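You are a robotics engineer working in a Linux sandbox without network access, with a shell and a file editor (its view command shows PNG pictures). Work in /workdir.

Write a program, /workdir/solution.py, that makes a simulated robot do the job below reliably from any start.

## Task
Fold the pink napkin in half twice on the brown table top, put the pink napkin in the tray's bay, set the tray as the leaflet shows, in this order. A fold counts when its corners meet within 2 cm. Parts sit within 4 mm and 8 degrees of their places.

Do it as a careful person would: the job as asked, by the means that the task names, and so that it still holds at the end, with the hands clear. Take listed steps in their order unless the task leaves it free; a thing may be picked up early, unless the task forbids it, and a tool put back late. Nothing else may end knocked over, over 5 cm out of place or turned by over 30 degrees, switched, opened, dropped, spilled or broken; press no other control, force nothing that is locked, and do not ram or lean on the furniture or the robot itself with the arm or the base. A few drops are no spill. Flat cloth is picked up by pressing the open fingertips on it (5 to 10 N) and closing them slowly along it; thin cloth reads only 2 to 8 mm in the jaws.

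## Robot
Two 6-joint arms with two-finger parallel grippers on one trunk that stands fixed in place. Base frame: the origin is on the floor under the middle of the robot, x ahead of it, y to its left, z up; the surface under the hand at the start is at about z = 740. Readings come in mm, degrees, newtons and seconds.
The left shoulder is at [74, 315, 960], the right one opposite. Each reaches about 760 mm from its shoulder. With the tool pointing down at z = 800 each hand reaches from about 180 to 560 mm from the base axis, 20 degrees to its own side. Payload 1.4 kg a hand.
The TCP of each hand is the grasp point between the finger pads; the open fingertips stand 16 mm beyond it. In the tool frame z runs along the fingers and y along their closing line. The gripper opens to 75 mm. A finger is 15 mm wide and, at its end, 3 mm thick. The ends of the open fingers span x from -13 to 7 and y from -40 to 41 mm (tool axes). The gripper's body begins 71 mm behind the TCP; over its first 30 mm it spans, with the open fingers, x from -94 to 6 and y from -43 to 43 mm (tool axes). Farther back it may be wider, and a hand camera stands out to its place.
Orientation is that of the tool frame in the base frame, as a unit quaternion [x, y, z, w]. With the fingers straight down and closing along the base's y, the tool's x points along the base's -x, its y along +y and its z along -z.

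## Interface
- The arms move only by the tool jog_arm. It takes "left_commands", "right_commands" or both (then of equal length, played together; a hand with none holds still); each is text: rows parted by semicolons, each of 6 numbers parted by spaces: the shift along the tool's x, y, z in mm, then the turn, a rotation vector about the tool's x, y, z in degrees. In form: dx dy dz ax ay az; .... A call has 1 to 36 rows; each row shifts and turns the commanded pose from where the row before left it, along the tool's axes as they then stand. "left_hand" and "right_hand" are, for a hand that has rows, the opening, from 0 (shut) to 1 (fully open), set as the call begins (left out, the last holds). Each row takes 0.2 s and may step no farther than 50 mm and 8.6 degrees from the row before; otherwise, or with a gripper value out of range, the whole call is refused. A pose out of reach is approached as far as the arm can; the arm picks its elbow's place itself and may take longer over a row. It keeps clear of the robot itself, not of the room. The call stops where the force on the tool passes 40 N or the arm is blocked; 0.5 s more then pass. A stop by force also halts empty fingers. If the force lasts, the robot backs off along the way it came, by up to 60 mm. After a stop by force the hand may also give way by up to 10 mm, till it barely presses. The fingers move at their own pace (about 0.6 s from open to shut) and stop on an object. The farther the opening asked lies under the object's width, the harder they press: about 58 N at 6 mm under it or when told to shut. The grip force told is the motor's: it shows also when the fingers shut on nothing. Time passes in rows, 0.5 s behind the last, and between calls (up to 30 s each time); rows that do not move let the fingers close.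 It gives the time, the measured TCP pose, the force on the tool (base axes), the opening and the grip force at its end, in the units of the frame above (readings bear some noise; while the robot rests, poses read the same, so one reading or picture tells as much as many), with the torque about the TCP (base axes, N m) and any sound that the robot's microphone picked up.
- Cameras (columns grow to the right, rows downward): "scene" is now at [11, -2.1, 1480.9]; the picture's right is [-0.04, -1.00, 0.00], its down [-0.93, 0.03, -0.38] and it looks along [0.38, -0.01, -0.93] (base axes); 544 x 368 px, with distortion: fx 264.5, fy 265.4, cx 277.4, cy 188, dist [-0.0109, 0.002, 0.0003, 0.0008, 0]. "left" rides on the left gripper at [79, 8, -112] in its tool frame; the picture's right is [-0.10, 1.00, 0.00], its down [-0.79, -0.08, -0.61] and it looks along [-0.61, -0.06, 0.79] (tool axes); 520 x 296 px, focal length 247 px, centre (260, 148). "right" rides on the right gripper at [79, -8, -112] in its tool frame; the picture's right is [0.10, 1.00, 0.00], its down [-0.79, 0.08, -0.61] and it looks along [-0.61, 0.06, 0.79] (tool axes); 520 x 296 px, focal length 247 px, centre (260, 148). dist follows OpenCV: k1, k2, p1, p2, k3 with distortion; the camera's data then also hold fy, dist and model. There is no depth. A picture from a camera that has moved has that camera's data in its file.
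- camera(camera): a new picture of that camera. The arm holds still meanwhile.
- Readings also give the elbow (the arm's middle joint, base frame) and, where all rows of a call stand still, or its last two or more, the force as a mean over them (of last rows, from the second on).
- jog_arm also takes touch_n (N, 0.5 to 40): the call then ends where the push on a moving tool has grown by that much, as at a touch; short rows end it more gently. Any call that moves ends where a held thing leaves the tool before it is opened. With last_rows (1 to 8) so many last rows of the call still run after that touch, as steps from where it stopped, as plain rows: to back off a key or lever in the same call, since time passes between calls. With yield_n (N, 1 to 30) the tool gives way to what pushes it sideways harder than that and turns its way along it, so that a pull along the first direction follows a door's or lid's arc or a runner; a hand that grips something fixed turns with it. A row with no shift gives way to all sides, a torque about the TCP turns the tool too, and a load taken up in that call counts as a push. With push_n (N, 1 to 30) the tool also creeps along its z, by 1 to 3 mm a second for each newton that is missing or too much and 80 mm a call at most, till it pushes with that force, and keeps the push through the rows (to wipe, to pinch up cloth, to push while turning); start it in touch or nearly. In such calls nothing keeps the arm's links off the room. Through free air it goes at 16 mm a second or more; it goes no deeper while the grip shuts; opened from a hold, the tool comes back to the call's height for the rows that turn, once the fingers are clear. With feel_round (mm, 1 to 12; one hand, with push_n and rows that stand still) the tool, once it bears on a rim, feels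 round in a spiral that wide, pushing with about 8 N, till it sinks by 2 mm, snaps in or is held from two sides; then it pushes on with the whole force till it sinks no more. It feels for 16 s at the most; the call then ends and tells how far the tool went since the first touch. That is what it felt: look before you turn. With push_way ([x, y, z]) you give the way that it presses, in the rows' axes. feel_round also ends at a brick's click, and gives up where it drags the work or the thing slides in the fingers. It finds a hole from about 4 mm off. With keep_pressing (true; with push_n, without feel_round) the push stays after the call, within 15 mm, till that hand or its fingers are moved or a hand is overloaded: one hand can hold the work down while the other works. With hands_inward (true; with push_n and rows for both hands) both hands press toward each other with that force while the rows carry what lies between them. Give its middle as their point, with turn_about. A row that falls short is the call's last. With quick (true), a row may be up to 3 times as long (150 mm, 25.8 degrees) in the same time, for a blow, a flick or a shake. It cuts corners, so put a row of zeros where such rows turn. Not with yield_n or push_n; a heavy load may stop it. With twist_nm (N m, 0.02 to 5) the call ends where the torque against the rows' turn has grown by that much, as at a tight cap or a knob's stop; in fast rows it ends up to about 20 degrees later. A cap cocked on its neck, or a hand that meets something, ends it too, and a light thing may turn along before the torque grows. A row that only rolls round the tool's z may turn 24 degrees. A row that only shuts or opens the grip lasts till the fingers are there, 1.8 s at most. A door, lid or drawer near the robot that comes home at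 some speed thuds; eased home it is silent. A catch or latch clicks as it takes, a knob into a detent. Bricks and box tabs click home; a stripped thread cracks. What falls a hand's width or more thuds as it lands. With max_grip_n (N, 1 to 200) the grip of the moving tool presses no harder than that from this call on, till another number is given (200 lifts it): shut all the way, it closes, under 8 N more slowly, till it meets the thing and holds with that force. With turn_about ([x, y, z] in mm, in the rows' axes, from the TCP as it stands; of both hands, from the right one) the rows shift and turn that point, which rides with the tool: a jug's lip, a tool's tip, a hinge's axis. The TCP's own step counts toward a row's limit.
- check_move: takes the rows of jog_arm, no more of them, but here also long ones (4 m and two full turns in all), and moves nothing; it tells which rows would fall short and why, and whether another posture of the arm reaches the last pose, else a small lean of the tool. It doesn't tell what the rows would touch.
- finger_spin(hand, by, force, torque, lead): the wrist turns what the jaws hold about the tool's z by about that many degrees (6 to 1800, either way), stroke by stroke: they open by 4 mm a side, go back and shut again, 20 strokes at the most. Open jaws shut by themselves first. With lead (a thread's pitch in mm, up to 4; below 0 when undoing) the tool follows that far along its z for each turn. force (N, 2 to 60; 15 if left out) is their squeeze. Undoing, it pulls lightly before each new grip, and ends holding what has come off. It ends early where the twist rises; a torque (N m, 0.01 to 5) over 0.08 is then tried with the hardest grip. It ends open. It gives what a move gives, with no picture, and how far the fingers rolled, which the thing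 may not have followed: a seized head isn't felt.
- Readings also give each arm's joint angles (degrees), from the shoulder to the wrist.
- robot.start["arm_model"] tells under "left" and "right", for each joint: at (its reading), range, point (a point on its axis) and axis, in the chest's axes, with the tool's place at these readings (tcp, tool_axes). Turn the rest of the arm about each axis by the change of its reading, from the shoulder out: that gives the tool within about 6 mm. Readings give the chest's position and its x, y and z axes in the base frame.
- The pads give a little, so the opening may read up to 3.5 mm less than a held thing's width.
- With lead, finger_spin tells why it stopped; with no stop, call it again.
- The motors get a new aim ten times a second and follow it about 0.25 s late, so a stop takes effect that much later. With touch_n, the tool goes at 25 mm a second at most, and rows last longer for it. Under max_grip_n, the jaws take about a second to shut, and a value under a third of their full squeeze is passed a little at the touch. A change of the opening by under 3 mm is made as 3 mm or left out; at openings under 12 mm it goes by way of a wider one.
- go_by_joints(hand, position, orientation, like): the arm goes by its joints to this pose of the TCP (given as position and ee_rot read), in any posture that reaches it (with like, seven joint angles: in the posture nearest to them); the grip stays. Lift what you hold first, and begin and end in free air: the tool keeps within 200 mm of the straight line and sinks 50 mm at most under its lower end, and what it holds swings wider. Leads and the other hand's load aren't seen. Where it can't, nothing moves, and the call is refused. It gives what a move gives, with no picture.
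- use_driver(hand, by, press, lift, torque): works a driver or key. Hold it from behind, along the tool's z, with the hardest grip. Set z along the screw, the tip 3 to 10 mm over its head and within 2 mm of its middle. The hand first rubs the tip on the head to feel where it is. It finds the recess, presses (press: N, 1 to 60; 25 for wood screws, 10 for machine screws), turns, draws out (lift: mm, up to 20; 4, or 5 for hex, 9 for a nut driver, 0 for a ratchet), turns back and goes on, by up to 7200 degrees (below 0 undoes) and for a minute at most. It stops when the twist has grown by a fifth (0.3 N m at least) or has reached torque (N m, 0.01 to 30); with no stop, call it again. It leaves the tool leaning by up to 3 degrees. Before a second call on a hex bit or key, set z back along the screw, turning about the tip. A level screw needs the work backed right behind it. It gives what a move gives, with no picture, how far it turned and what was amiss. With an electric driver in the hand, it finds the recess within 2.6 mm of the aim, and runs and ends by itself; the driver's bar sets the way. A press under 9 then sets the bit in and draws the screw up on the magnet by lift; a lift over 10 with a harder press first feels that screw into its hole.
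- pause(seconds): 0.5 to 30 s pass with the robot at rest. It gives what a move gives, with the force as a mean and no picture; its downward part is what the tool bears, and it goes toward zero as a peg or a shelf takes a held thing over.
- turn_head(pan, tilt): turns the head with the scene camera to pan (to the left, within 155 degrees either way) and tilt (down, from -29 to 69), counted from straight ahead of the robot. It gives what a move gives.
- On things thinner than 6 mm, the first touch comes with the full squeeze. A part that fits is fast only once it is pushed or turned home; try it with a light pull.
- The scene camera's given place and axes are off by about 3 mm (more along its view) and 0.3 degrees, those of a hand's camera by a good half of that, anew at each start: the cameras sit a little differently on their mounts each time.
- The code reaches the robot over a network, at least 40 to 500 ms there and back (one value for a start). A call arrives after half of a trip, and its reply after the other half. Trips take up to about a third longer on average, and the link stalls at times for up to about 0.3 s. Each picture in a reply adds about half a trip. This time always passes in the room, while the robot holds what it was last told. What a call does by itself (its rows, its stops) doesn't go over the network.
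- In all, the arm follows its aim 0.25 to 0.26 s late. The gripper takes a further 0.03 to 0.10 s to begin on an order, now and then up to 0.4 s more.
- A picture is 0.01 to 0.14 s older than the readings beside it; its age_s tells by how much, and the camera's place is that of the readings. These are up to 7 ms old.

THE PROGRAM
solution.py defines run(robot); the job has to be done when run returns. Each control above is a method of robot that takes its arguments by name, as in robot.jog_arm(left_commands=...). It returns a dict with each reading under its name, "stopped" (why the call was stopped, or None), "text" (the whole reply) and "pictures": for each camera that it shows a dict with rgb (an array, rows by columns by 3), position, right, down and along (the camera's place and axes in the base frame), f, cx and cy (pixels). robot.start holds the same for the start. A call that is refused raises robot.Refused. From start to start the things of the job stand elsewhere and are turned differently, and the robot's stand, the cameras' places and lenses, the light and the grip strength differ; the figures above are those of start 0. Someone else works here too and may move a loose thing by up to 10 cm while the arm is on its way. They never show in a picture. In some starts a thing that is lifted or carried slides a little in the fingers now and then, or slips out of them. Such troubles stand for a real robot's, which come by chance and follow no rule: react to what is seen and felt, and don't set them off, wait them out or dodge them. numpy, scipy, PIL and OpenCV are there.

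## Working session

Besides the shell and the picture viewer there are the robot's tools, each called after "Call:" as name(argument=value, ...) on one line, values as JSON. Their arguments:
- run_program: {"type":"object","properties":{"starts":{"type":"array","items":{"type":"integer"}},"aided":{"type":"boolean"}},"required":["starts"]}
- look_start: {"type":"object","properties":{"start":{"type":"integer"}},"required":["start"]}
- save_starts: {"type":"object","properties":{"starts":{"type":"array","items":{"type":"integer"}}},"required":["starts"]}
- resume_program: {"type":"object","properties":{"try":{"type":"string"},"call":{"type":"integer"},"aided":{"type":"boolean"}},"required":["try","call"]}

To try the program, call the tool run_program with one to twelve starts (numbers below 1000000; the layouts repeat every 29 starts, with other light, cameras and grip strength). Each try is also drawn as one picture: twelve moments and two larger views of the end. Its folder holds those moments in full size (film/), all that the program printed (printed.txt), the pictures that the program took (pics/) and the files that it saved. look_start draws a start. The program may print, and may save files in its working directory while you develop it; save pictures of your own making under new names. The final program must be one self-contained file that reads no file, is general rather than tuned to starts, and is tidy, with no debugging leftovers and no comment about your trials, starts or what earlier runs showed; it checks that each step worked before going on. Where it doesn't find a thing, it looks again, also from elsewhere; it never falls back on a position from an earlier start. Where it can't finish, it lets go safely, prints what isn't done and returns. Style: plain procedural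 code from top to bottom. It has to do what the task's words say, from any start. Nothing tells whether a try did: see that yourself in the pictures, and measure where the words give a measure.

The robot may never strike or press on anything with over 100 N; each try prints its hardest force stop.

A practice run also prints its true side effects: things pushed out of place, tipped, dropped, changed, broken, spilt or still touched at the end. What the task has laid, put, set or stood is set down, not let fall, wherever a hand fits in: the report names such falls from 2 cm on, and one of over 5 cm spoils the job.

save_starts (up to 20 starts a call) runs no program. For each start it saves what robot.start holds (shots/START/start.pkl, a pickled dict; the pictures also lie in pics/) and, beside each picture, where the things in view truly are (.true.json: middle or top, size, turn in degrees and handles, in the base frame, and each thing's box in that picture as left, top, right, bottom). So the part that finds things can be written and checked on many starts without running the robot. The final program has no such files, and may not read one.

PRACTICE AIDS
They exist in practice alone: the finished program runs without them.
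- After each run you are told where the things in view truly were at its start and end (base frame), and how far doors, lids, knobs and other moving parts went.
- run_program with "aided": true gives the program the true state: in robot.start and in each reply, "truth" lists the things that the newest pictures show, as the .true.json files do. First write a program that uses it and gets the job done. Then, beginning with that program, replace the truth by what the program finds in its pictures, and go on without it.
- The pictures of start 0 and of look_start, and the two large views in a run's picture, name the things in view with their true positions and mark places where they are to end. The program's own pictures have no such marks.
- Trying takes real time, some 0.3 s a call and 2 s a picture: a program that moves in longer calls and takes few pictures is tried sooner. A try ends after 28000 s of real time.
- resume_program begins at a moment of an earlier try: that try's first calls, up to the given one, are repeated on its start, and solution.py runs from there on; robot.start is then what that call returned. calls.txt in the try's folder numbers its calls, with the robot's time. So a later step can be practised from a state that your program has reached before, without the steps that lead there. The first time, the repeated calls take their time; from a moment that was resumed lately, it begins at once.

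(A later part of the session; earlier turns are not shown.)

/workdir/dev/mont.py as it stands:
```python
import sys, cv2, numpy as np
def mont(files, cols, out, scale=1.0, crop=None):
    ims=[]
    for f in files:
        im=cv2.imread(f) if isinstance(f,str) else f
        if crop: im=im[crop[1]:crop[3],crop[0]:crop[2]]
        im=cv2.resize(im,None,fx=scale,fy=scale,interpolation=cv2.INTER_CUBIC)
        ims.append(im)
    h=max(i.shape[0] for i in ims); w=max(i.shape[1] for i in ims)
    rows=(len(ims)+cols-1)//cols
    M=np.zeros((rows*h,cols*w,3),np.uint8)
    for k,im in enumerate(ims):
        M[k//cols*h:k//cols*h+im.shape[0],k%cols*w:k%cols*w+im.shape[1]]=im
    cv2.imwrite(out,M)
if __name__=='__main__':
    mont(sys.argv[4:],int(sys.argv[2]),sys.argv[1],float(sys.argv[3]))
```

```bash
cd /workdir/dev; ls -la . src; cat build.sh exp.sh see.sh; cat src/10_core.py
```

```text
.:
total 3136
drwxr-xr-x 3 agent agent    4096 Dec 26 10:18 .
drwxr-xr-x 8 agent agent    4096 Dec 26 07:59 ..
-rw-r--r-- 1 agent agent    1311 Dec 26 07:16 boxcal.py
-rwxr-xr-x 1 agent agent     465 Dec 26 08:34 build.sh
-rw-r--r-- 1 agent agent   87813 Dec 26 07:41 cal.pkl
-rw-r--r-- 1 agent agent    2015 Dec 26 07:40 cal.py
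-rw-r--r-- 1 agent agent    1695 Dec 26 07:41 cal2.py
-rw-r--r-- 1 agent agent    4025 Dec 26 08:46 devwrap.py
-rw-r--r-- 1 agent agent    1436 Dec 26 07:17 e1.py
-rw-r--r-- 1 agent agent    1130 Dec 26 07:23 e2.py
-rw-r--r-- 1 agent agent    1993 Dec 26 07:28 e3.py
-rw-r--r-- 1 agent agent    1767 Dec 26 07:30 e4.py
-rw-r--r-- 1 agent agent    1531 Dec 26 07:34 e5.py
-rw-r--r-- 1 agent agent    1059 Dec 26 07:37 e6.py
-rw-r--r-- 1 agent agent     765 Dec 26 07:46 e7.py
-rw-r--r-- 1 agent agent    3140 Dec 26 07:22 ef.py
-rwxr-xr-x 1 agent agent     129 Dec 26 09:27 exp.sh
-rw-r--r-- 1 agent agent  616169 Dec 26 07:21 g_left.png
-rw-r--r-- 1 agent agent  671519 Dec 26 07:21 g_right.png
-rw-r--r-- 1 agent agent    4278 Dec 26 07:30 head.py
-rw-r--r-- 1 agent agent    2147 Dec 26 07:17 kin.py
-rw-r--r-- 1 agent agent     853 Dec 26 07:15 kin0.py
-rw-r--r-- 1 agent agent    1444 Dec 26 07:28 lg.py
-rw-r--r-- 1 agent agent   39194 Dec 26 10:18 lib.py
-rw-r--r-- 1 agent agent 1583199 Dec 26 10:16 m.png
-rw-r--r-- 1 agent agent     691 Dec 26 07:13 mont.py
-rw-r--r-- 1 agent agent    1981 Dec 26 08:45 off.py
-rw-r--r-- 1 agent agent      12 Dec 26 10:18 params.py
-rwxr-xr-x 1 agent agent     354 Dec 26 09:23 see.sh
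drwxr-xr-x 2 agent agent    4096 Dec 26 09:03 src
-rw-r--r-- 1 agent agent     280 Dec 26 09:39 t.py
-rw-r--r-- 1 agent agent     505 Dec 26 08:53 t2.py
-rw-r--r-- 1 agent agent     637 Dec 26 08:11 t_cal.py
-rw-r--r-- 1 agent agent    1626 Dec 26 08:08 t_cal2.py
-rw-r--r-- 1 agent agent     809 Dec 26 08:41 t_gap.py
-rw-r--r-- 1 agent agent     983 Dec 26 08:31 t_k.py
-rw-r--r-- 1 agent agent     500 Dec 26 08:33 t_k2.py
-rw-r--r-- 1 agent agent     915 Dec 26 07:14 tab.py
-rw-r--r-- 1 agent agent     825 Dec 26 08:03 x1.py
-rw-r--r-- 1 agent agent    1389 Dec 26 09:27 x10.py
-rw-r--r-- 1 agent agent    1456 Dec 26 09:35 x10h.py
-rw-r--r-- 1 agent agent     636 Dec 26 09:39 x11.py
-rw-r--r-- 1 agent agent     146 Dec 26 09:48 x12.py
-rw-r--r-- 1 agent agent    1404 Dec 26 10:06 x13.py
-rw-r--r-- 1 agent agent    1418 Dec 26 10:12 x14.py
-rw-r--r-- 1 agent agent    1726 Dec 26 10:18 x15.py
-rw-r--r-- 1 agent agent    2432 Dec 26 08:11 x2.py
-rw-r--r-- 1 agent agent    3811 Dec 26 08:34 x3.py
-rw-r--r-- 1 agent agent    1491 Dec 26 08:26 x4.py
-rw-r--r-- 1 agent agent     538 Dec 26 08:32 x5.py
-rw-r--r-- 1 agent agent    2143 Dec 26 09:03 x6.py
-rw-r--r-- 1 agent agent    1066 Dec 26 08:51 x7.py
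-rw-r--r-- 1 agent agent     950 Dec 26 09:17 x8.py
-rw-r--r-- 1 agent agent    1151 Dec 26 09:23 x9.py

src:
total 60
drwxr-xr-x 2 agent agent  4096 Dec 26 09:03 .
drwxr-xr-x 3 agent agent  4096 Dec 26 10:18 ..
-rw-r--r-- 1 agent agent 10114 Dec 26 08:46 10_core.py
-rw-r--r-- 1 agent agent  8615 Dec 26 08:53 20_plan.py
-rw-r--r-- 1 agent agent  8453 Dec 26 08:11 30_vision.py
-rw-r--r-- 1 agent agent  5020 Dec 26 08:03 34_find.py
-rw-r--r-- 1 agent agent  6992 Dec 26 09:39 40_napkin.py
#!/bin/bash
# build.sh            -> final
# [CK="glob of checkpoints"] build.sh dev [exp]  -> with the logging wrapper (and an experiment)
cd /workdir/dev
cat src/*.py > lib.py
if [ "$1" = dev ]; then shift
  { cat lib.py; echo "CK=["; if [ -n "$CK" ]; then (cd ../runs; for f in $CK; do echo "'$(base64 -w0 $f)',"; done); fi; echo "]"; cat devwrap.py "$@"; } > ../solution.py
else grep -v '# DEV$' lib.py > ../solution.py; fi
python3 -m py_compile ../solution.py
#!/bin/bash
# exp.sh "ck glob" script "python lines"
cd /workdir/dev; echo "$3" > params.py; CK="$1" ./build.sh dev $2 params.py
#!/bin/bash
# see.sh N cols scale count : dbg of the last N runs, montage of their last pictures
cd /workdir/runs; R=$(ls -d * | tail -$1); F=
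for r in $R; do echo "== $r"; cat $r/dbg.txt; tail -5 $r/printed.txt | grep -v "^$"; [ -n "$4" ] && F="$F $(ls $r/pics/*.png | tail -$4)"; done
[ -n "$4" ] && python3 ../dev/mont.py ../dev/m.png $2 $3 $F
exit 0
"""Fold the napkin twice, lay it in the tray's bay, then set the tray as the leaflet shows.

Lengths are in mm and angles in degrees. A pose is a 4 x 4 matrix in the base frame.
"""
from itertools import product
from types import SimpleNamespace as Record

import cv2
import numpy as np
from numpy.linalg import inv, norm
from scipy.ndimage import map_coordinates
from scipy.optimize import least_squares
from scipy.spatial.transform import Rotation

TABLE = 740.0
SIDE = {'left': 1, 'right': -1}
OTHER = {'left': 'right', 'right': 'left'}
X, Y, Z = 0, 1, 2
UP = np.array([0.0, 0.0, 1.0])
JAWS = 75.0
FINGERTIP = np.array([0.0, 0.0, 16.0])
CAMERA = np.array([79.0, 0.0, -112.0])
JOINT_STIFFNESS = np.array([1.4, 1.4, 1.4, 0.19, 0.19, 0.19])  # N m a degree
JOINT_RANGE = np.array([[-148, 173], [-88, 118], [22, 175], [-88, 88], [2, 178], [-118, 118]])

ARM = {}
WORLD = Record()


class GiveUp(Exception):
    """A step cannot be done."""


# ---------------------------------------------------------------- poses

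def shift(by):
    by = np.asarray(by, float)
    pose = np.zeros(by.shape[:-1] + (4, 4)) + np.eye(4)
    pose[..., :3, 3] = by
    return pose


def turn(axis, angle):
    angle = np.radians(angle)
    i, j = (axis + 1) % 3, (axis + 2) % 3
    pose = np.zeros(np.shape(angle) + (4, 4)) + np.eye(4)
    pose[..., i, i] = pose[..., j, j] = np.cos(angle)
    pose[..., j, i] = np.sin(angle)
    pose[..., i, j] = -np.sin(angle)
    return pose


def step_pose(step):
    """The pose of a shift and a rotation vector."""
    pose = shift(step[..., :3])
    pose[..., :3, :3] = Rotation.from_rotvec(np.radians(step[..., 3:])).as_matrix()
    return pose


def pose_step(pose):
    return np.r_[pose[:3, 3], np.degrees(Rotation.from_matrix(pose[:3, :3]).as_rotvec())]


def tool_pose(point, yaw, pitch, roll=0.0):
    """Fingers down, then swung forward by pitch toward the heading yaw."""
    return shift(point) @ turn(Z, yaw) @ turn(Y, 180 - np.asarray(pitch)) @ turn(Z, roll)


def place_of(pose):
    return pose[..., :3, 3]


def carried(pose, points):
    return points @ np.swapaxes(pose[..., :3, :3], -1, -2) + pose[..., None, :3, 3]


def raised(pose, height):
    return shift(height * UP) @ pose


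def heading(vector):
    return np.degrees(np.arctan2(vector[..., 1], vector[..., 0]))


def level(angle):
    angle = np.radians(angle)
    return np.stack([np.cos(angle), np.sin(angle), 0 * angle], -1)


def unit(vector):
    return vector / (norm(vector, axis=-1, keepdims=True) + 1e-9)


def line(start, end, pace=28.0, count=None):
    """Poses from start (left out) to end, pace mm or a fifth as many degrees apart."""
    step = pose_step(inv(start) @ end)
    count = count or int(max(norm(step[:3]), 5 * norm(step[3:])) / pace) + 1
    return start @ step_pose(np.outer(np.arange(1, count + 1) / count, step))


def lines(poses, pace=28.0):
    return np.concatenate([line(a, b, pace) for a, b in zip(poses, poses[1:])])


# ---------------------------------------------------------------- kinematics

def root(hand):
    return np.array([60.0, 300.0 * SIDE[hand], 960.0])


def chain(hand, joints):
    """Poses of elbow, wrist, knuckle and tool."""
    side, q = SIDE[hand], np.moveaxis(joints, -1, 0)
    shoulder = shift(root(hand)) @ turn(Z, -side * q[0]) @ shift([20, 0, 0])
    elbow = shoulder @ turn(Y, q[1]) @ shift([0, 0, 264])
    wrist = elbow @ turn(Y, q[2] - 90) @ shift([245, 0, 60])
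    knuckle = wrist @ turn(Y, q[3]) @ shift([74, 0, 0])
    flange = knuckle @ turn(Z, side * (q[4] - 90)) @ turn(X, -side * q[5])
    return elbow, wrist, knuckle, flange @ shift([166.3, 0, -44]) @ turn(Y, 90)


def joints_for(hand, pose):
    """Joint angles of a tool pose; out of reach, the elbow's angle leaves its range."""
    side = SIDE[hand]
    knuckle = place_of(pose @ shift([-44, 0, -166.3])) - root(hand)
    yaw = heading(knuckle)
    flange = turn(Z, -yaw) @ pose @ turn(Y, -90)
    swing = np.degrees(np.arcsin(np.clip(flange[..., 1, 0], -1, 1)))
    dip = np.arctan2(-flange[..., 2, 0], flange[..., 0, 0])
    roll = np.degrees(np.arctan2(-flange[..., 1, 2], flange[..., 1, 1]))
    out = norm(knuckle[..., :2], axis=-1) - 20 - 74 * np.cos(dip)
    up = knuckle[..., 2] + 74 * np.sin(dip)
    upper, fore, span = 264.0, np.hypot(245, 60), np.hypot(out, up)
    lift = np.arccos(np.clip((upper ** 2 + span ** 2 - fore ** 2) / (2 * upper * span), -1, 1))
    bend = np.arccos(np.clip((span ** 2 - upper ** 2 - fore ** 2) / (2 * upper * fore), -1, 1))
    shoulder = np.degrees(np.arctan2(out, up) - lift)
    elbow = np.degrees(bend + np.arctan2(60, 245))
    wrist = np.degrees(dip) - shoulder - elbow + 90
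    return np.stack([-side * yaw, shoulder, elbow, wrist, 90 + side * swing, -side * roll], -1)


def motor_angles(hand, pose):
    """What the motors read when the tool truly has this pose."""
    errors = ARM[hand].errors
    return joints_for(hand, shift(-errors[6:9]) @ pose) - errors[:6]


def true_pose(hand, joints, errors):
    return shift(errors[6:9]) @ chain(hand, joints + errors[:6])[-1]


def leeway(hand, pose):
    """The least angle that a joint has left to its limit."""
    joints = motor_angles(hand, pose)
    return np.minimum(joints - JOINT_RANGE[:, 0], JOINT_RANGE[:, 1] - joints).min(-1)


def bearing(hand, point):
    return heading(np.asarray(point) - root(hand))


def tool(hand):
    return true_pose(hand, ARM[hand].joints, ARM[hand].errors)


# ---------------------------------------------------------------- motion

def start_arms(reply):
    """errors: joint offsets, shift of the arm's root and shift of its camera on the mount.

    aim is the commanded pose. The joints trail it by sag, and by play against their way.
    push is the force that the hand is to exert.
    """
    for hand in SIDE:
        ARM[hand] = Record(errors=np.zeros(12), sag=np.zeros(6), way=np.zeros(6), push=np.zeros(3),
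                           load=None, play=np.array([0.25, 0.7, 0.5, 0.45, 0.45, 0.3]))
    take_readings(reply)
    for hand, arm in ARM.items():
        arm.aim = chain(hand, arm.joints)[-1]


def take_readings(reply):
    for hand, arm in ARM.items():
        pose = shift(reply[hand + '_position'])
        pose[:3, :3] = Rotation.from_quat(reply[hand + '_ee_rot']).as_matrix()
        arm.joints = joints_for(hand, pose)
        arm.width = reply[hand + '_gripper_width']
        arm.squeeze = reply[hand + '_grasp_force']
        arm.force = np.array(reply[hand + '_ft_force'])
    return reply


def jog(rows, **options):
    for hand, steps in rows.items():
        options[hand + '_commands'] = ';'.join(' '.join('%.3f' % v for v in row) for row in steps)
    return take_readings(WORLD.robot.jog_arm(**options))


def lead_for(hand, joints, force):
    """How far the soft joints must be led for the fingertips to push with this force."""
    places = place_of(chain(hand, joints + 0.01 * np.eye(7, 6))[-1] @ shift(FINGERTIP))
    return (places[:6] - places[6]) @ force / np.radians(10) / JOINT_STIFFNESS


def rows_for(hand, poses):
    """Rows that take the tool through these poses, leading each joint by what it trails."""
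    arm, rows = ARM[hand], []
    before = arm.joints
    for joints in motor_angles(hand, poses):
        arm.way = np.where(abs(joints - before) > 0.03, np.sign(joints - before), arm.way)
        lead = arm.sag + arm.play * arm.way + lead_for(hand, joints, arm.push)
        step = pose_step(inv(arm.aim) @ chain(hand, joints + lead)[-1])
        step = (step / max(1, norm(step[:3]) / 49, norm(step[3:]) / 8.4)).round(3)
        arm.aim = arm.aim @ step_pose(step)
        rows.append(step)
        before = joints
    return rows


def follow(paths, free=True, **options):
    """Play a path for each hand. In free air, learn how far the joints trail."""
    count = max(len(path) for path in paths.values()) + 1
    paths = {hand: np.array(path)[np.minimum(np.arange(count), len(path) - 1)]
             for hand, path in paths.items()}
    for part in np.array_split(np.arange(count), (count + 35) // 36):
        reply = jog({hand: rows_for(hand, path[part]) for hand, path in paths.items()}, **options)
        if reply['stopped']:
            for hand in paths:
                ARM[hand].aim = chain(hand, ARM[hand].joints + ARM[hand].sag)[-1]
            return False
        if 'out of reach' in reply['text']:
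            dbg('SHORT', [l for l in reply['text'].split('\n') if 'out of reach' in l])  # DEV
            for hand in paths:
                renew_aim(hand)
            return False
    for hand, path in paths.items():
        arm = ARM[hand]
        miss = np.clip(motor_angles(hand, path[-1]) - arm.joints, -2, 2) * free
        arm.sag = np.clip(arm.sag + 0.8 * miss, -5, 5)
        arm.play = np.clip(arm.play + 0.2 * np.clip(miss, -0.5, 0.5) * arm.way, 0.1, 1.3)
    return True


def settle(goals, within=1.0):
    """Correct the hands until they read their goals."""
    for _ in range(6):
        misses = {hand: pose_step(inv(goal) @ tool(hand)) for hand, goal in goals.items()}
        off = {hand: [goals[hand]] for hand, miss in misses.items()
               if max(norm(miss[:3]), 2.5 * norm(miss[3:])) > within}
        if not off or not follow(off):
            return


def glide(hand, goal, pace=28.0, within=None, **options):
    """Go straight to a pose."""
    done = follow({hand: line(tool(hand), goal, pace)}, **options)
    if done and within:
        settle({hand: goal}, within)
    return done


def open_to(hand, width, rows=3, **options):
    jog({hand: np.zeros((rows, 6))}, **{hand + '_hand': float(np.clip(width / JAWS, 0, 1))}, **options)


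def renew_aim(hand):
    """Calls that press or stop change the commanded pose; set it anew, in free air."""
    arm = ARM[hand]
    aim = chain(hand, arm.joints)[-1]
    try:
        take_readings(WORLD.robot.go_by_joints(
            hand=hand, position=place_of(aim).tolist(), like=np.insert(arm.joints, 2, 0).tolist(),
            orientation=Rotation.from_matrix(aim[:3, :3]).as_quat().tolist()))
    except WORLD.robot.Refused:
        return
    arm.aim, arm.sag = aim, np.zeros(6)
```

```bash
cd /workdir/dev; cat src/20_plan.py src/30_vision.py
```

```text
# ---------------------------------------------------------------- shapes and free space

# The round things as (height, radius) from the foot up.
PROFILE = {
    'flute': [(0, 19), (20, 19), (65, 22.5), (85, 22.5), (118, 20.5)],
    'sleeve': [(0, 30.3), (44, 30.3)],
    'bottle': [(0, 26), (100, 26), (135, 13), (170, 11.5), (184, 13)],
    'vase': [(0, 16), (50, 16), (72, 8), (84, 9)],
    'rose': [(0, 2.7), (94, 2.7), (108, 17), (116, 15)],
    'block': [(0, 39), (43, 39)],
}
# A finger's sections as (z, least x, thickness) in the tool frame.
FINGER = np.array([(16, -9, 3), (4, -17, 4.5), (-8, -27, 7), (-20, -40, 11), (-32, -55, 16),
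                   (-44, -74, 22), (-56, -88, 24), (-68, -88, 24)], float)
# Middles of the balls that make up the wrist, in the knuckle's frame.
KNUCKLE = np.array([(-37, 0, 0), (-37, 0, 45), (0, 0, 35), (0, 0, 60)], float)
# In the tray's frame, whose origin lies on the table under its middle.
TRAY_HALF, TRAY_WALL, TRAY_FLOOR = np.array([140.0, 132.0]), 20.0, 8.0
RAIL_FRONT, RAIL_TOP = 63.7, 28.0
HOLE_X = 101.9
HOLES = {'left flute': (102.0, 19.7), 'sleeve': (32.0, 30.7), 'vase': (-39.05, 16.73),
         'right flute': (-102.0, 19.7)}


def height_of(kind):
    return PROFILE[kind][-1][0]


def radius_at(kind, height):
    return np.interp(height, *np.transpose(PROFILE[kind]))


def finger_points(width, side):
    return np.array([(x, side * (width / 2 + out), z) for z, least, thick in FINGER
                     for x in np.linspace(least, 6, int((6 - least) / 16) + 2)
                     for out in (0, thick)])


def hand_balls(width):
    """The gripper with its camera as balls (x, y, z, radius) in the tool frame."""
    balls = [(*point, 0) for side in (1, -1) for point in finger_points(width, side)]
    balls += [(x, y, -76, 14) for x in (-80, -56, -32, -8) for y in (-32, -11, 11, 32)]
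    balls += [(-44, 0, z, 34) for z in (-105, -135)] + [(-44, 0, -166, 45)]
    balls += [(x, 0, -132, 9) for x in (0, 20, 40, 60)]
    balls += [(x, y, z, 11) for x, z in ((77, -127), (94, -114), (98, -120), (82, -133))
              for y in (-20, 0, 20)]
    return np.array(balls, float)


def load_balls(load):
    """What the hand holds as balls in the tool frame."""
    heights = np.linspace(0, height_of(load.kind), int(height_of(load.kind) / 20) + 2)
    points = [radius_at(load.kind, z) * level(angle) + z * UP
              for z in heights for angle in range(0, 360, 36)]
    return np.c_[carried(load.pose, np.array(points)), np.zeros(len(points))]


def gap_to_thing(thing, points):
    local = (points - place_of(thing.pose)) @ thing.pose[:3, :3]
    along = local[..., 2]
    radius = np.maximum(radius_at(thing.kind, along - 3), radius_at(thing.kind, along + 3))
    aside = np.hypot(local[..., 0], local[..., 1]) - radius
    beyond = np.maximum(-along, along - height_of(thing.kind))
    return np.where((aside > 0) & (beyond > 0), np.hypot(aside, beyond), np.maximum(aside, beyond))


def gap_to_box(pose, low, high, points):
    local = (points - place_of(pose)) @ pose[:3, :3]
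    return np.maximum(low - local, local - high).max(-1)


def gap_to_fittings(points):
    """Distance to the robot's base plate, the leaflet and the tray."""
    gaps = [gap_to_box(np.eye(4), [-200, -430, 850], [160, 430, 872], points),
            gap_to_box(WORLD.leaflet @ turn(Y, 36), [0, -215, -20], [200, 215, 335], points),
            gap_to_box(WORLD.tray, [*-TRAY_HALF, -9], [*TRAY_HALF, TRAY_WALL], points),
            gap_to_box(WORLD.tray, [RAIL_FRONT, -TRAY_HALF[1], -9], [*TRAY_HALF, RAIL_TOP], points)]
    return np.min(gaps, 0)


def body_points(hand, poses, width, load=None):
    """Middles and radii of the balls that make up hand, load and forearm at each pose."""
    balls = hand_balls(width)
    if load is not None:
        balls = np.vstack([balls, load_balls(load)])
    elbow, wrist, knuckle, _ = chain(hand, joints_for(hand, poses))
    forearm = np.stack([place_of(wrist + share * (elbow - wrist)) for share in (0, 0.2, 0.4, 0.7)], -2)
    links = [carried(poses, balls[:, :3]), forearm, carried(knuckle, KNUCKLE)]
    return np.concatenate(links, -2), np.r_[balls[:, 3], np.full(4 + len(KNUCKLE), 43)]


def gap_between(first, second):
    """The least distance between two sets of balls."""
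    (points, radii), (others, other_radii) = ((p[..., r > 0, :], r[r > 0]) for p, r in (first, second))
    spans = norm(points[..., :, None, :] - others[..., None, :, :], axis=-1)
    return (spans - radii[:, None] - other_radii).min((-1, -2))


def clearance(hand, poses, width=JAWS, load=None, but=(), table=0.0, fittings=0.0, other=None):
    """Room around the arm at each pose. The table and the fittings count as that much farther.

    The other hand stands where it is, or at the poses given.
    """
    points, radii = body_points(hand, poses, width, load)
    gaps = [points[..., 2] - TABLE + table, gap_to_fittings(points) + fittings]
    gaps += [gap_to_thing(thing, points) for thing in WORLD.things
             if not any(thing is one for one in but)]
    room = (np.min(gaps, 0) - radii).min(-1)
    elbow = place_of(chain(hand, joints_for(hand, poses))[0])
    upper_arm = root(hand) + np.array([[0, -60], [0, 0], [0.2, 0], [0.4, 0], [0.6, 0]]) @ np.stack([elbow - root(hand), 0 * elbow + UP], -2)
    room = np.minimum(room, gap_between((points[..., :-8, :], radii[:-8]), (upper_arm, np.full(5, 58))))
    other = tool(OTHER[hand]) if other is None else other
    if norm(place_of(poses) - place_of(other), axis=-1).min(initial=999) < 500:
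        room = np.minimum(room, gap_between((points, radii), body_points(OTHER[hand], other, width)))
    return np.where(leeway(hand, poses) > 2, room, -99)


def route(hand, goal, room):
    """The shortest way, keeping low with a load, that leaves this much room."""
    arm, start = ARM[hand], tool(hand)
    ends = place_of(np.array([start, goal]))
    end_room = clearance(hand, np.array([start, goal]), arm.width, arm.load, table=12)
    rng = np.random.default_rng(len(WORLD.things))
    ways = [(0, [start, goal])]
    for spread in rng.uniform(0, 1, 1500):
        top = ends[:, 2].min() + rng.uniform(0, 300) * spread ** 0.5
        way = [start]
        for share, pose in zip((0, 0.5, 1), (start, line(start, goal, count=2)[0], goal)):
            point = place_of(pose) + rng.normal(0, (130 if share == 0.5 else 35) * spread, 3)
            point[2] = max(top, place_of(pose)[2])
            if arm.load is None and share != 0.5:
                pose = pose @ turn(Y, rng.normal(0, 25 * spread)) @ turn(Z, rng.normal(0, 25 * spread))
            way.append(shift(point - place_of(pose)) @ pose)
        way.append(goal)
        length = norm(np.diff(place_of(np.array(way)), axis=0), axis=1).sum()
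        ways.append((length + 150 * spread + (4 * (top - ends[:, 2].min()) if arm.load else 0), way))
    for _, way in sorted(ways, key=lambda entry: entry[0]):
        if leeway(hand, np.array(way[1:])).min() < 2:
            continue
        path = lines(way, 16)
        from_ends = norm(place_of(path)[:, None] - ends, axis=-1)
        need = np.minimum(room, (np.maximum(end_room, -8) - 2 + 0.12 * from_ends).min(1))
        if all((clearance(hand, path[k::4], arm.width, arm.load, table=12) >= need[k::4]).all()
               for k in range(min(4, len(path)))):
            return way
    return None


def travel(hand, goal, within=None, rooms=(25, 15, 8), **options):
    """Go to a pose around all that stands on the table."""
    for room in rooms:
        way = route(hand, goal, room)
        if way:
            if not follow({hand: lines(way, 20 if ARM[hand].load else 32)}, **options):
                return False
            if within:
                settle({hand: goal}, within)
            return True
    return False


def parking_pose(hand):
    return tool_pose([230, 480 * SIDE[hand], 1020], 45 * SIDE[hand], 20)


def park(hand):
    """Take the hand up and out of the head camera's view."""
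    if norm(place_of(tool(hand) - parking_pose(hand))) > 30:
        if not travel(hand, parking_pose(hand)):
            raise GiveUp('the %s hand finds no way up from the table' % hand)
        renew_aim(hand)


def rise_from_start():
    """Before anything is known: straight up, then aside, high above the table."""
    ways = {}
    for hand in SIDE:
        start = tool(hand)
        high = tool_pose([*place_of(start)[:2], 1025], bearing(hand, place_of(start)) / 2, 20)
        ways[hand] = lines([start, high, parking_pose(hand)])
    follow(ways, left_hand=1.0, right_hand=1.0)
    for hand in SIDE:
        renew_aim(hand)


# ---------------------------------------------------------------- pictures

def camera_pose(view, errors):
    return true_pose(view.camera, view.joints, errors) @ shift(errors[9:]) @ view.mount


def project(view, points, pose=None):
    local = carried(inv(view.pose if pose is None else pose), points.reshape(-1, 3))
    flat = local[:, :2] / np.maximum(local[:, 2:], 1)
    flat = flat * (1 + view.bulge * np.minimum((flat ** 2).sum(1, keepdims=True), 3))
    return (flat * view.focal + view.centre).reshape(points.shape[:-1] + (2,))


def on_plane(view, pixels, height, pose=None):
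    """Where the rays of these pixels meet a level plane."""
    pose = view.pose if pose is None else pose
    flat = (pixels - view.centre) / view.focal
    flat = flat / (1 + view.bulge * (flat ** 2).sum(-1, keepdims=True))
    rays = flat @ pose[:3, :2].T + pose[:3, 2]
    return place_of(pose) + rays * (height - pose[2, 3]) / np.minimum(rays[..., 2:], -0.02)


def sample(image, pixels, outside=0.0):
    grid = pixels.reshape(-1, pixels.shape[-2], 2).astype(np.float32)
    values = cv2.remap(image.astype(np.float32), grid, None, cv2.INTER_LINEAR,
                       borderMode=cv2.BORDER_CONSTANT, borderValue=(outside,) * 4)
    return values.reshape(pixels.shape[:-1] + image.shape[2:])


def covered(view, point_sets, grow=0):
    """The mask of the convex hulls of these point sets."""
    mask = np.zeros(view.rgb.shape[:2], np.uint8)
    for points in point_sets:
        pixels = np.clip(project(view, points), -3000, 3000).round().astype(np.int32)
        cv2.fillConvexPoly(mask, cv2.convexHull(pixels), 1)
    return cv2.dilate(mask, np.ones((2 * grow + 1,) * 2, np.uint8)) > 0


def look(camera):
    """A picture with its camera's true pose and a mask of what the own fingers hide."""
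    raw = WORLD.robot.camera(camera=camera)['pictures'][camera]
    pose = shift(raw['position'])
    pose[:3, :3] = np.transpose([raw['right'], raw['down'], raw['along']])
    view = Record(camera=camera, rgb=np.asarray(raw['rgb'], np.float32), pose=pose,
                  focal=np.array([raw['f'], raw.get('fy', raw['f'])]),
                  centre=np.array([raw['cx'], raw['cy']]), bulge=raw.get('dist', [0])[0])
    view.hidden = np.zeros(view.rgb.shape[:2], bool)
    if camera in ARM:
        arm = ARM[camera]
        view.joints, view.mount = arm.joints, inv(chain(camera, arm.joints)[-1]) @ pose
        view.pose = camera_pose(view, arm.errors)
        fingers = [finger_points(arm.width, side) for side in (1, -1)]
        pieces = [points[abs(points[:, 2] - z) < 7] for points in fingers for z in FINGER[1:, 0] + 6]
        pieces.append(np.array(list(product((-88, 8), (-50, 50), (-62, -90)))))
        view.hidden = covered(view, [carried(tool(camera), points) for points in pieces], 7)
    return view


def find_edges(view, image, pixels, normals, reach, blocked=None):
    """Along each normal, where the image rises most steeply, and by how much a pixel."""
    steps = np.arange(-reach - 0.5, reach + 0.51, 0.25)
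    spots = pixels[:, None] + steps[:, None] * normals[:, None]
    values = sample(image, spots)
    slopes = values[:, 4:] - values[:, :-4]
    best = slopes.argmax(1)
    good = sample(view.hidden if blocked is None else blocked, spots, 1.0).max(1) == 0
    good &= (best > 0) & (best < slopes.shape[1] - 1)
    return pixels + steps[2:-2][best, None] * normals, slopes.max(1) * good


def tints(view, blur=0.8):
    """Log ratios of red to green and of blue to green, and the log brightness."""
    logs = np.log(cv2.GaussianBlur(view.rgb, (0, 0), blur) + 4)
    return np.dstack([logs[..., 0] - logs[..., 1], logs[..., 2] - logs[..., 1], logs.mean(-1)])


# ---------------------------------------------------------------- the napkin's outline

def napkin_mask(view):
    red, blue, _ = np.moveaxis(tints(view), -1, 0)
    pink = (red + blue > 0.11) & (blue > -0.1) & (red > 0.1) & (red < 0.6) & ~view.hidden
    pink = cv2.morphologyEx(pink.astype(np.uint8), cv2.MORPH_OPEN, np.ones((3, 3)))
    count, labels, stats, _ = cv2.connectedComponentsWithStats(pink, connectivity=4)
    sizes = stats[1:, cv2.CC_STAT_AREA]
    return np.isin(labels, 1 + np.flatnonzero(sizes > max(150, 0.08 * sizes.max(initial=0))))


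def napkin_edge(view):
    """Pixels along the napkin's outline, in order."""
    mask = napkin_mask(view)
    contours = cv2.findContours(mask.astype(np.uint8), cv2.RETR_EXTERNAL, cv2.CHAIN_APPROX_NONE)[0]
    if not contours:
        return np.zeros((0, 2))
    pixels = np.vstack(contours)[:, 0].astype(float)
    rise = np.gradient(cv2.GaussianBlur(mask.astype(np.float32), (0, 0), 2))
    inward = unit(sample(np.dstack(rise[::-1]), pixels))
    image = cv2.GaussianBlur(view.rgb[..., 0] + view.rgb[..., 2], (0, 0), 0.7)
    pixels, steep = find_edges(view, image, pixels, inward, 3)
    return pixels[steep > 0.35 * np.percentile(steep, 80) + 3]


# ---------------------------------------------------------------- calibration

def outline_field(outline):
    """A function that gives the signed distance of points from a closed outline."""
    middle = outline.mean(0)[:2]
    mask = np.zeros((1400, 1400), np.uint8)
    cv2.fillPoly(mask, [((outline[:, :2] - middle) * 32 + 700 * 16).round().astype(np.int32)], 1, shift=4)
    field = cv2.distanceTransform(1 - mask, cv2.DIST_L2, 0) - cv2.distanceTransform(mask, cv2.DIST_L2, 0)
    field = cv2.GaussianBlur(field.astype(float) / 2, (0, 0), 4)
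    return lambda points: map_coordinates(
        field, ((points[:, :2] - middle) * 2 + 700).T[::-1], order=1, mode='nearest')


def fit_errors(hand, views, outline):
    """Fit the arm's errors so that its views of the napkin agree with the head camera's.

    The head camera's outline is coarse, so it may swell as a whole and at each of some knots.
    """
    field, middle, knots = outline_field(outline), outline.mean(0), np.arange(0, 360, 12)
    spread = np.r_[np.full(6, 3.0), 6, 6, 4, np.full(3, 1.7), 2.0, np.full(len(knots), 0.8)]

    def misses(guess):
        gaps = []
        for view in views:
            points = on_plane(view, view.edge, TABLE + 1.5, camera_pose(view, guess[:12]))
            swell = guess[12] + np.interp(heading(points - middle), knots, guess[13:], period=360)
            sharpness = 100 * (view.pose[2, 3] - TABLE) / ((points - place_of(view.pose)) ** 2).sum(1)
            gaps.append((field(points) - swell) * sharpness)
        return np.r_[np.concatenate(gaps), 0.4 * guess / spread]

    guess = np.zeros(len(spread))
    for scale in (10, 3, 1, 0.3):
        guess = least_squares(lambda g: soften(misses(g), scale, len(spread)), guess,
                              x_scale=spread, ftol=1e-3, max_nfev=25).x
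    return guess[:12], 3 * np.median(abs(misses(guess)[:-len(spread)]))


def soften(misses, scale, priors=0):
    """Residuals whose squares give a Cauchy loss; the last ones, the priors, stay as they are."""
    soft = np.sign(misses) * scale * np.sqrt(np.log1p((misses / scale) ** 2))
    return np.where(np.arange(len(misses)) < len(misses) - priors, soft, misses)


def peek(hand, target, yaw=0, pitch=5, roll=0, distance=360, room=45):
    """A picture that has the target between the fingertips, from about this side."""
    tries = np.array(list(product((0, -20, 20, -45, 45), (0, 10, 20, 30, 45, -10), (0, 50, 100, 160, -40))))
    back = CAMERA + (distance + tries[:, 2:]) * unit(np.array([-0.52, 0, 0.85]))
    poses = tool_pose(target, bearing(hand, target) + yaw + tries[:, 0], pitch + tries[:, 1], roll) @ shift(-back)
    cost = abs(tries) @ [1, 1, 0.2]
    usable = (clearance(hand, poses) > room) & (leeway(hand, poses) > 7)
    for pose in poses[usable][cost[usable].argsort()][:3]:
        if travel(hand, pose, rooms=(room, 0.7 * room)):
            return look(hand)
    return None


def calibrate(hand, outline):
    """Find the arm's errors from pictures of the flat napkin."""
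    middle, views = (outline.max(0) + outline.min(0)) / 2, []
    for side in ((0, 5, 0), (45, 25, 0), (0, 35, 0), (-45, 25, 0), (0, 15, -60), (0, -15, 0), (0, 15, 60)):
        view = peek(hand, middle, *side)
        if view:
            view.edge = napkin_edge(view)[::3]
            views += [view] * (len(view.edge) > 40)
    if len(views) < 4:
        return False
    ARM[hand].errors, miss = fit_errors(hand, views, outline)
    dbg('cal', hand, len(views), ARM[hand].errors, 'miss %.2f' % miss)  # DEV
    return miss < 1.5
```

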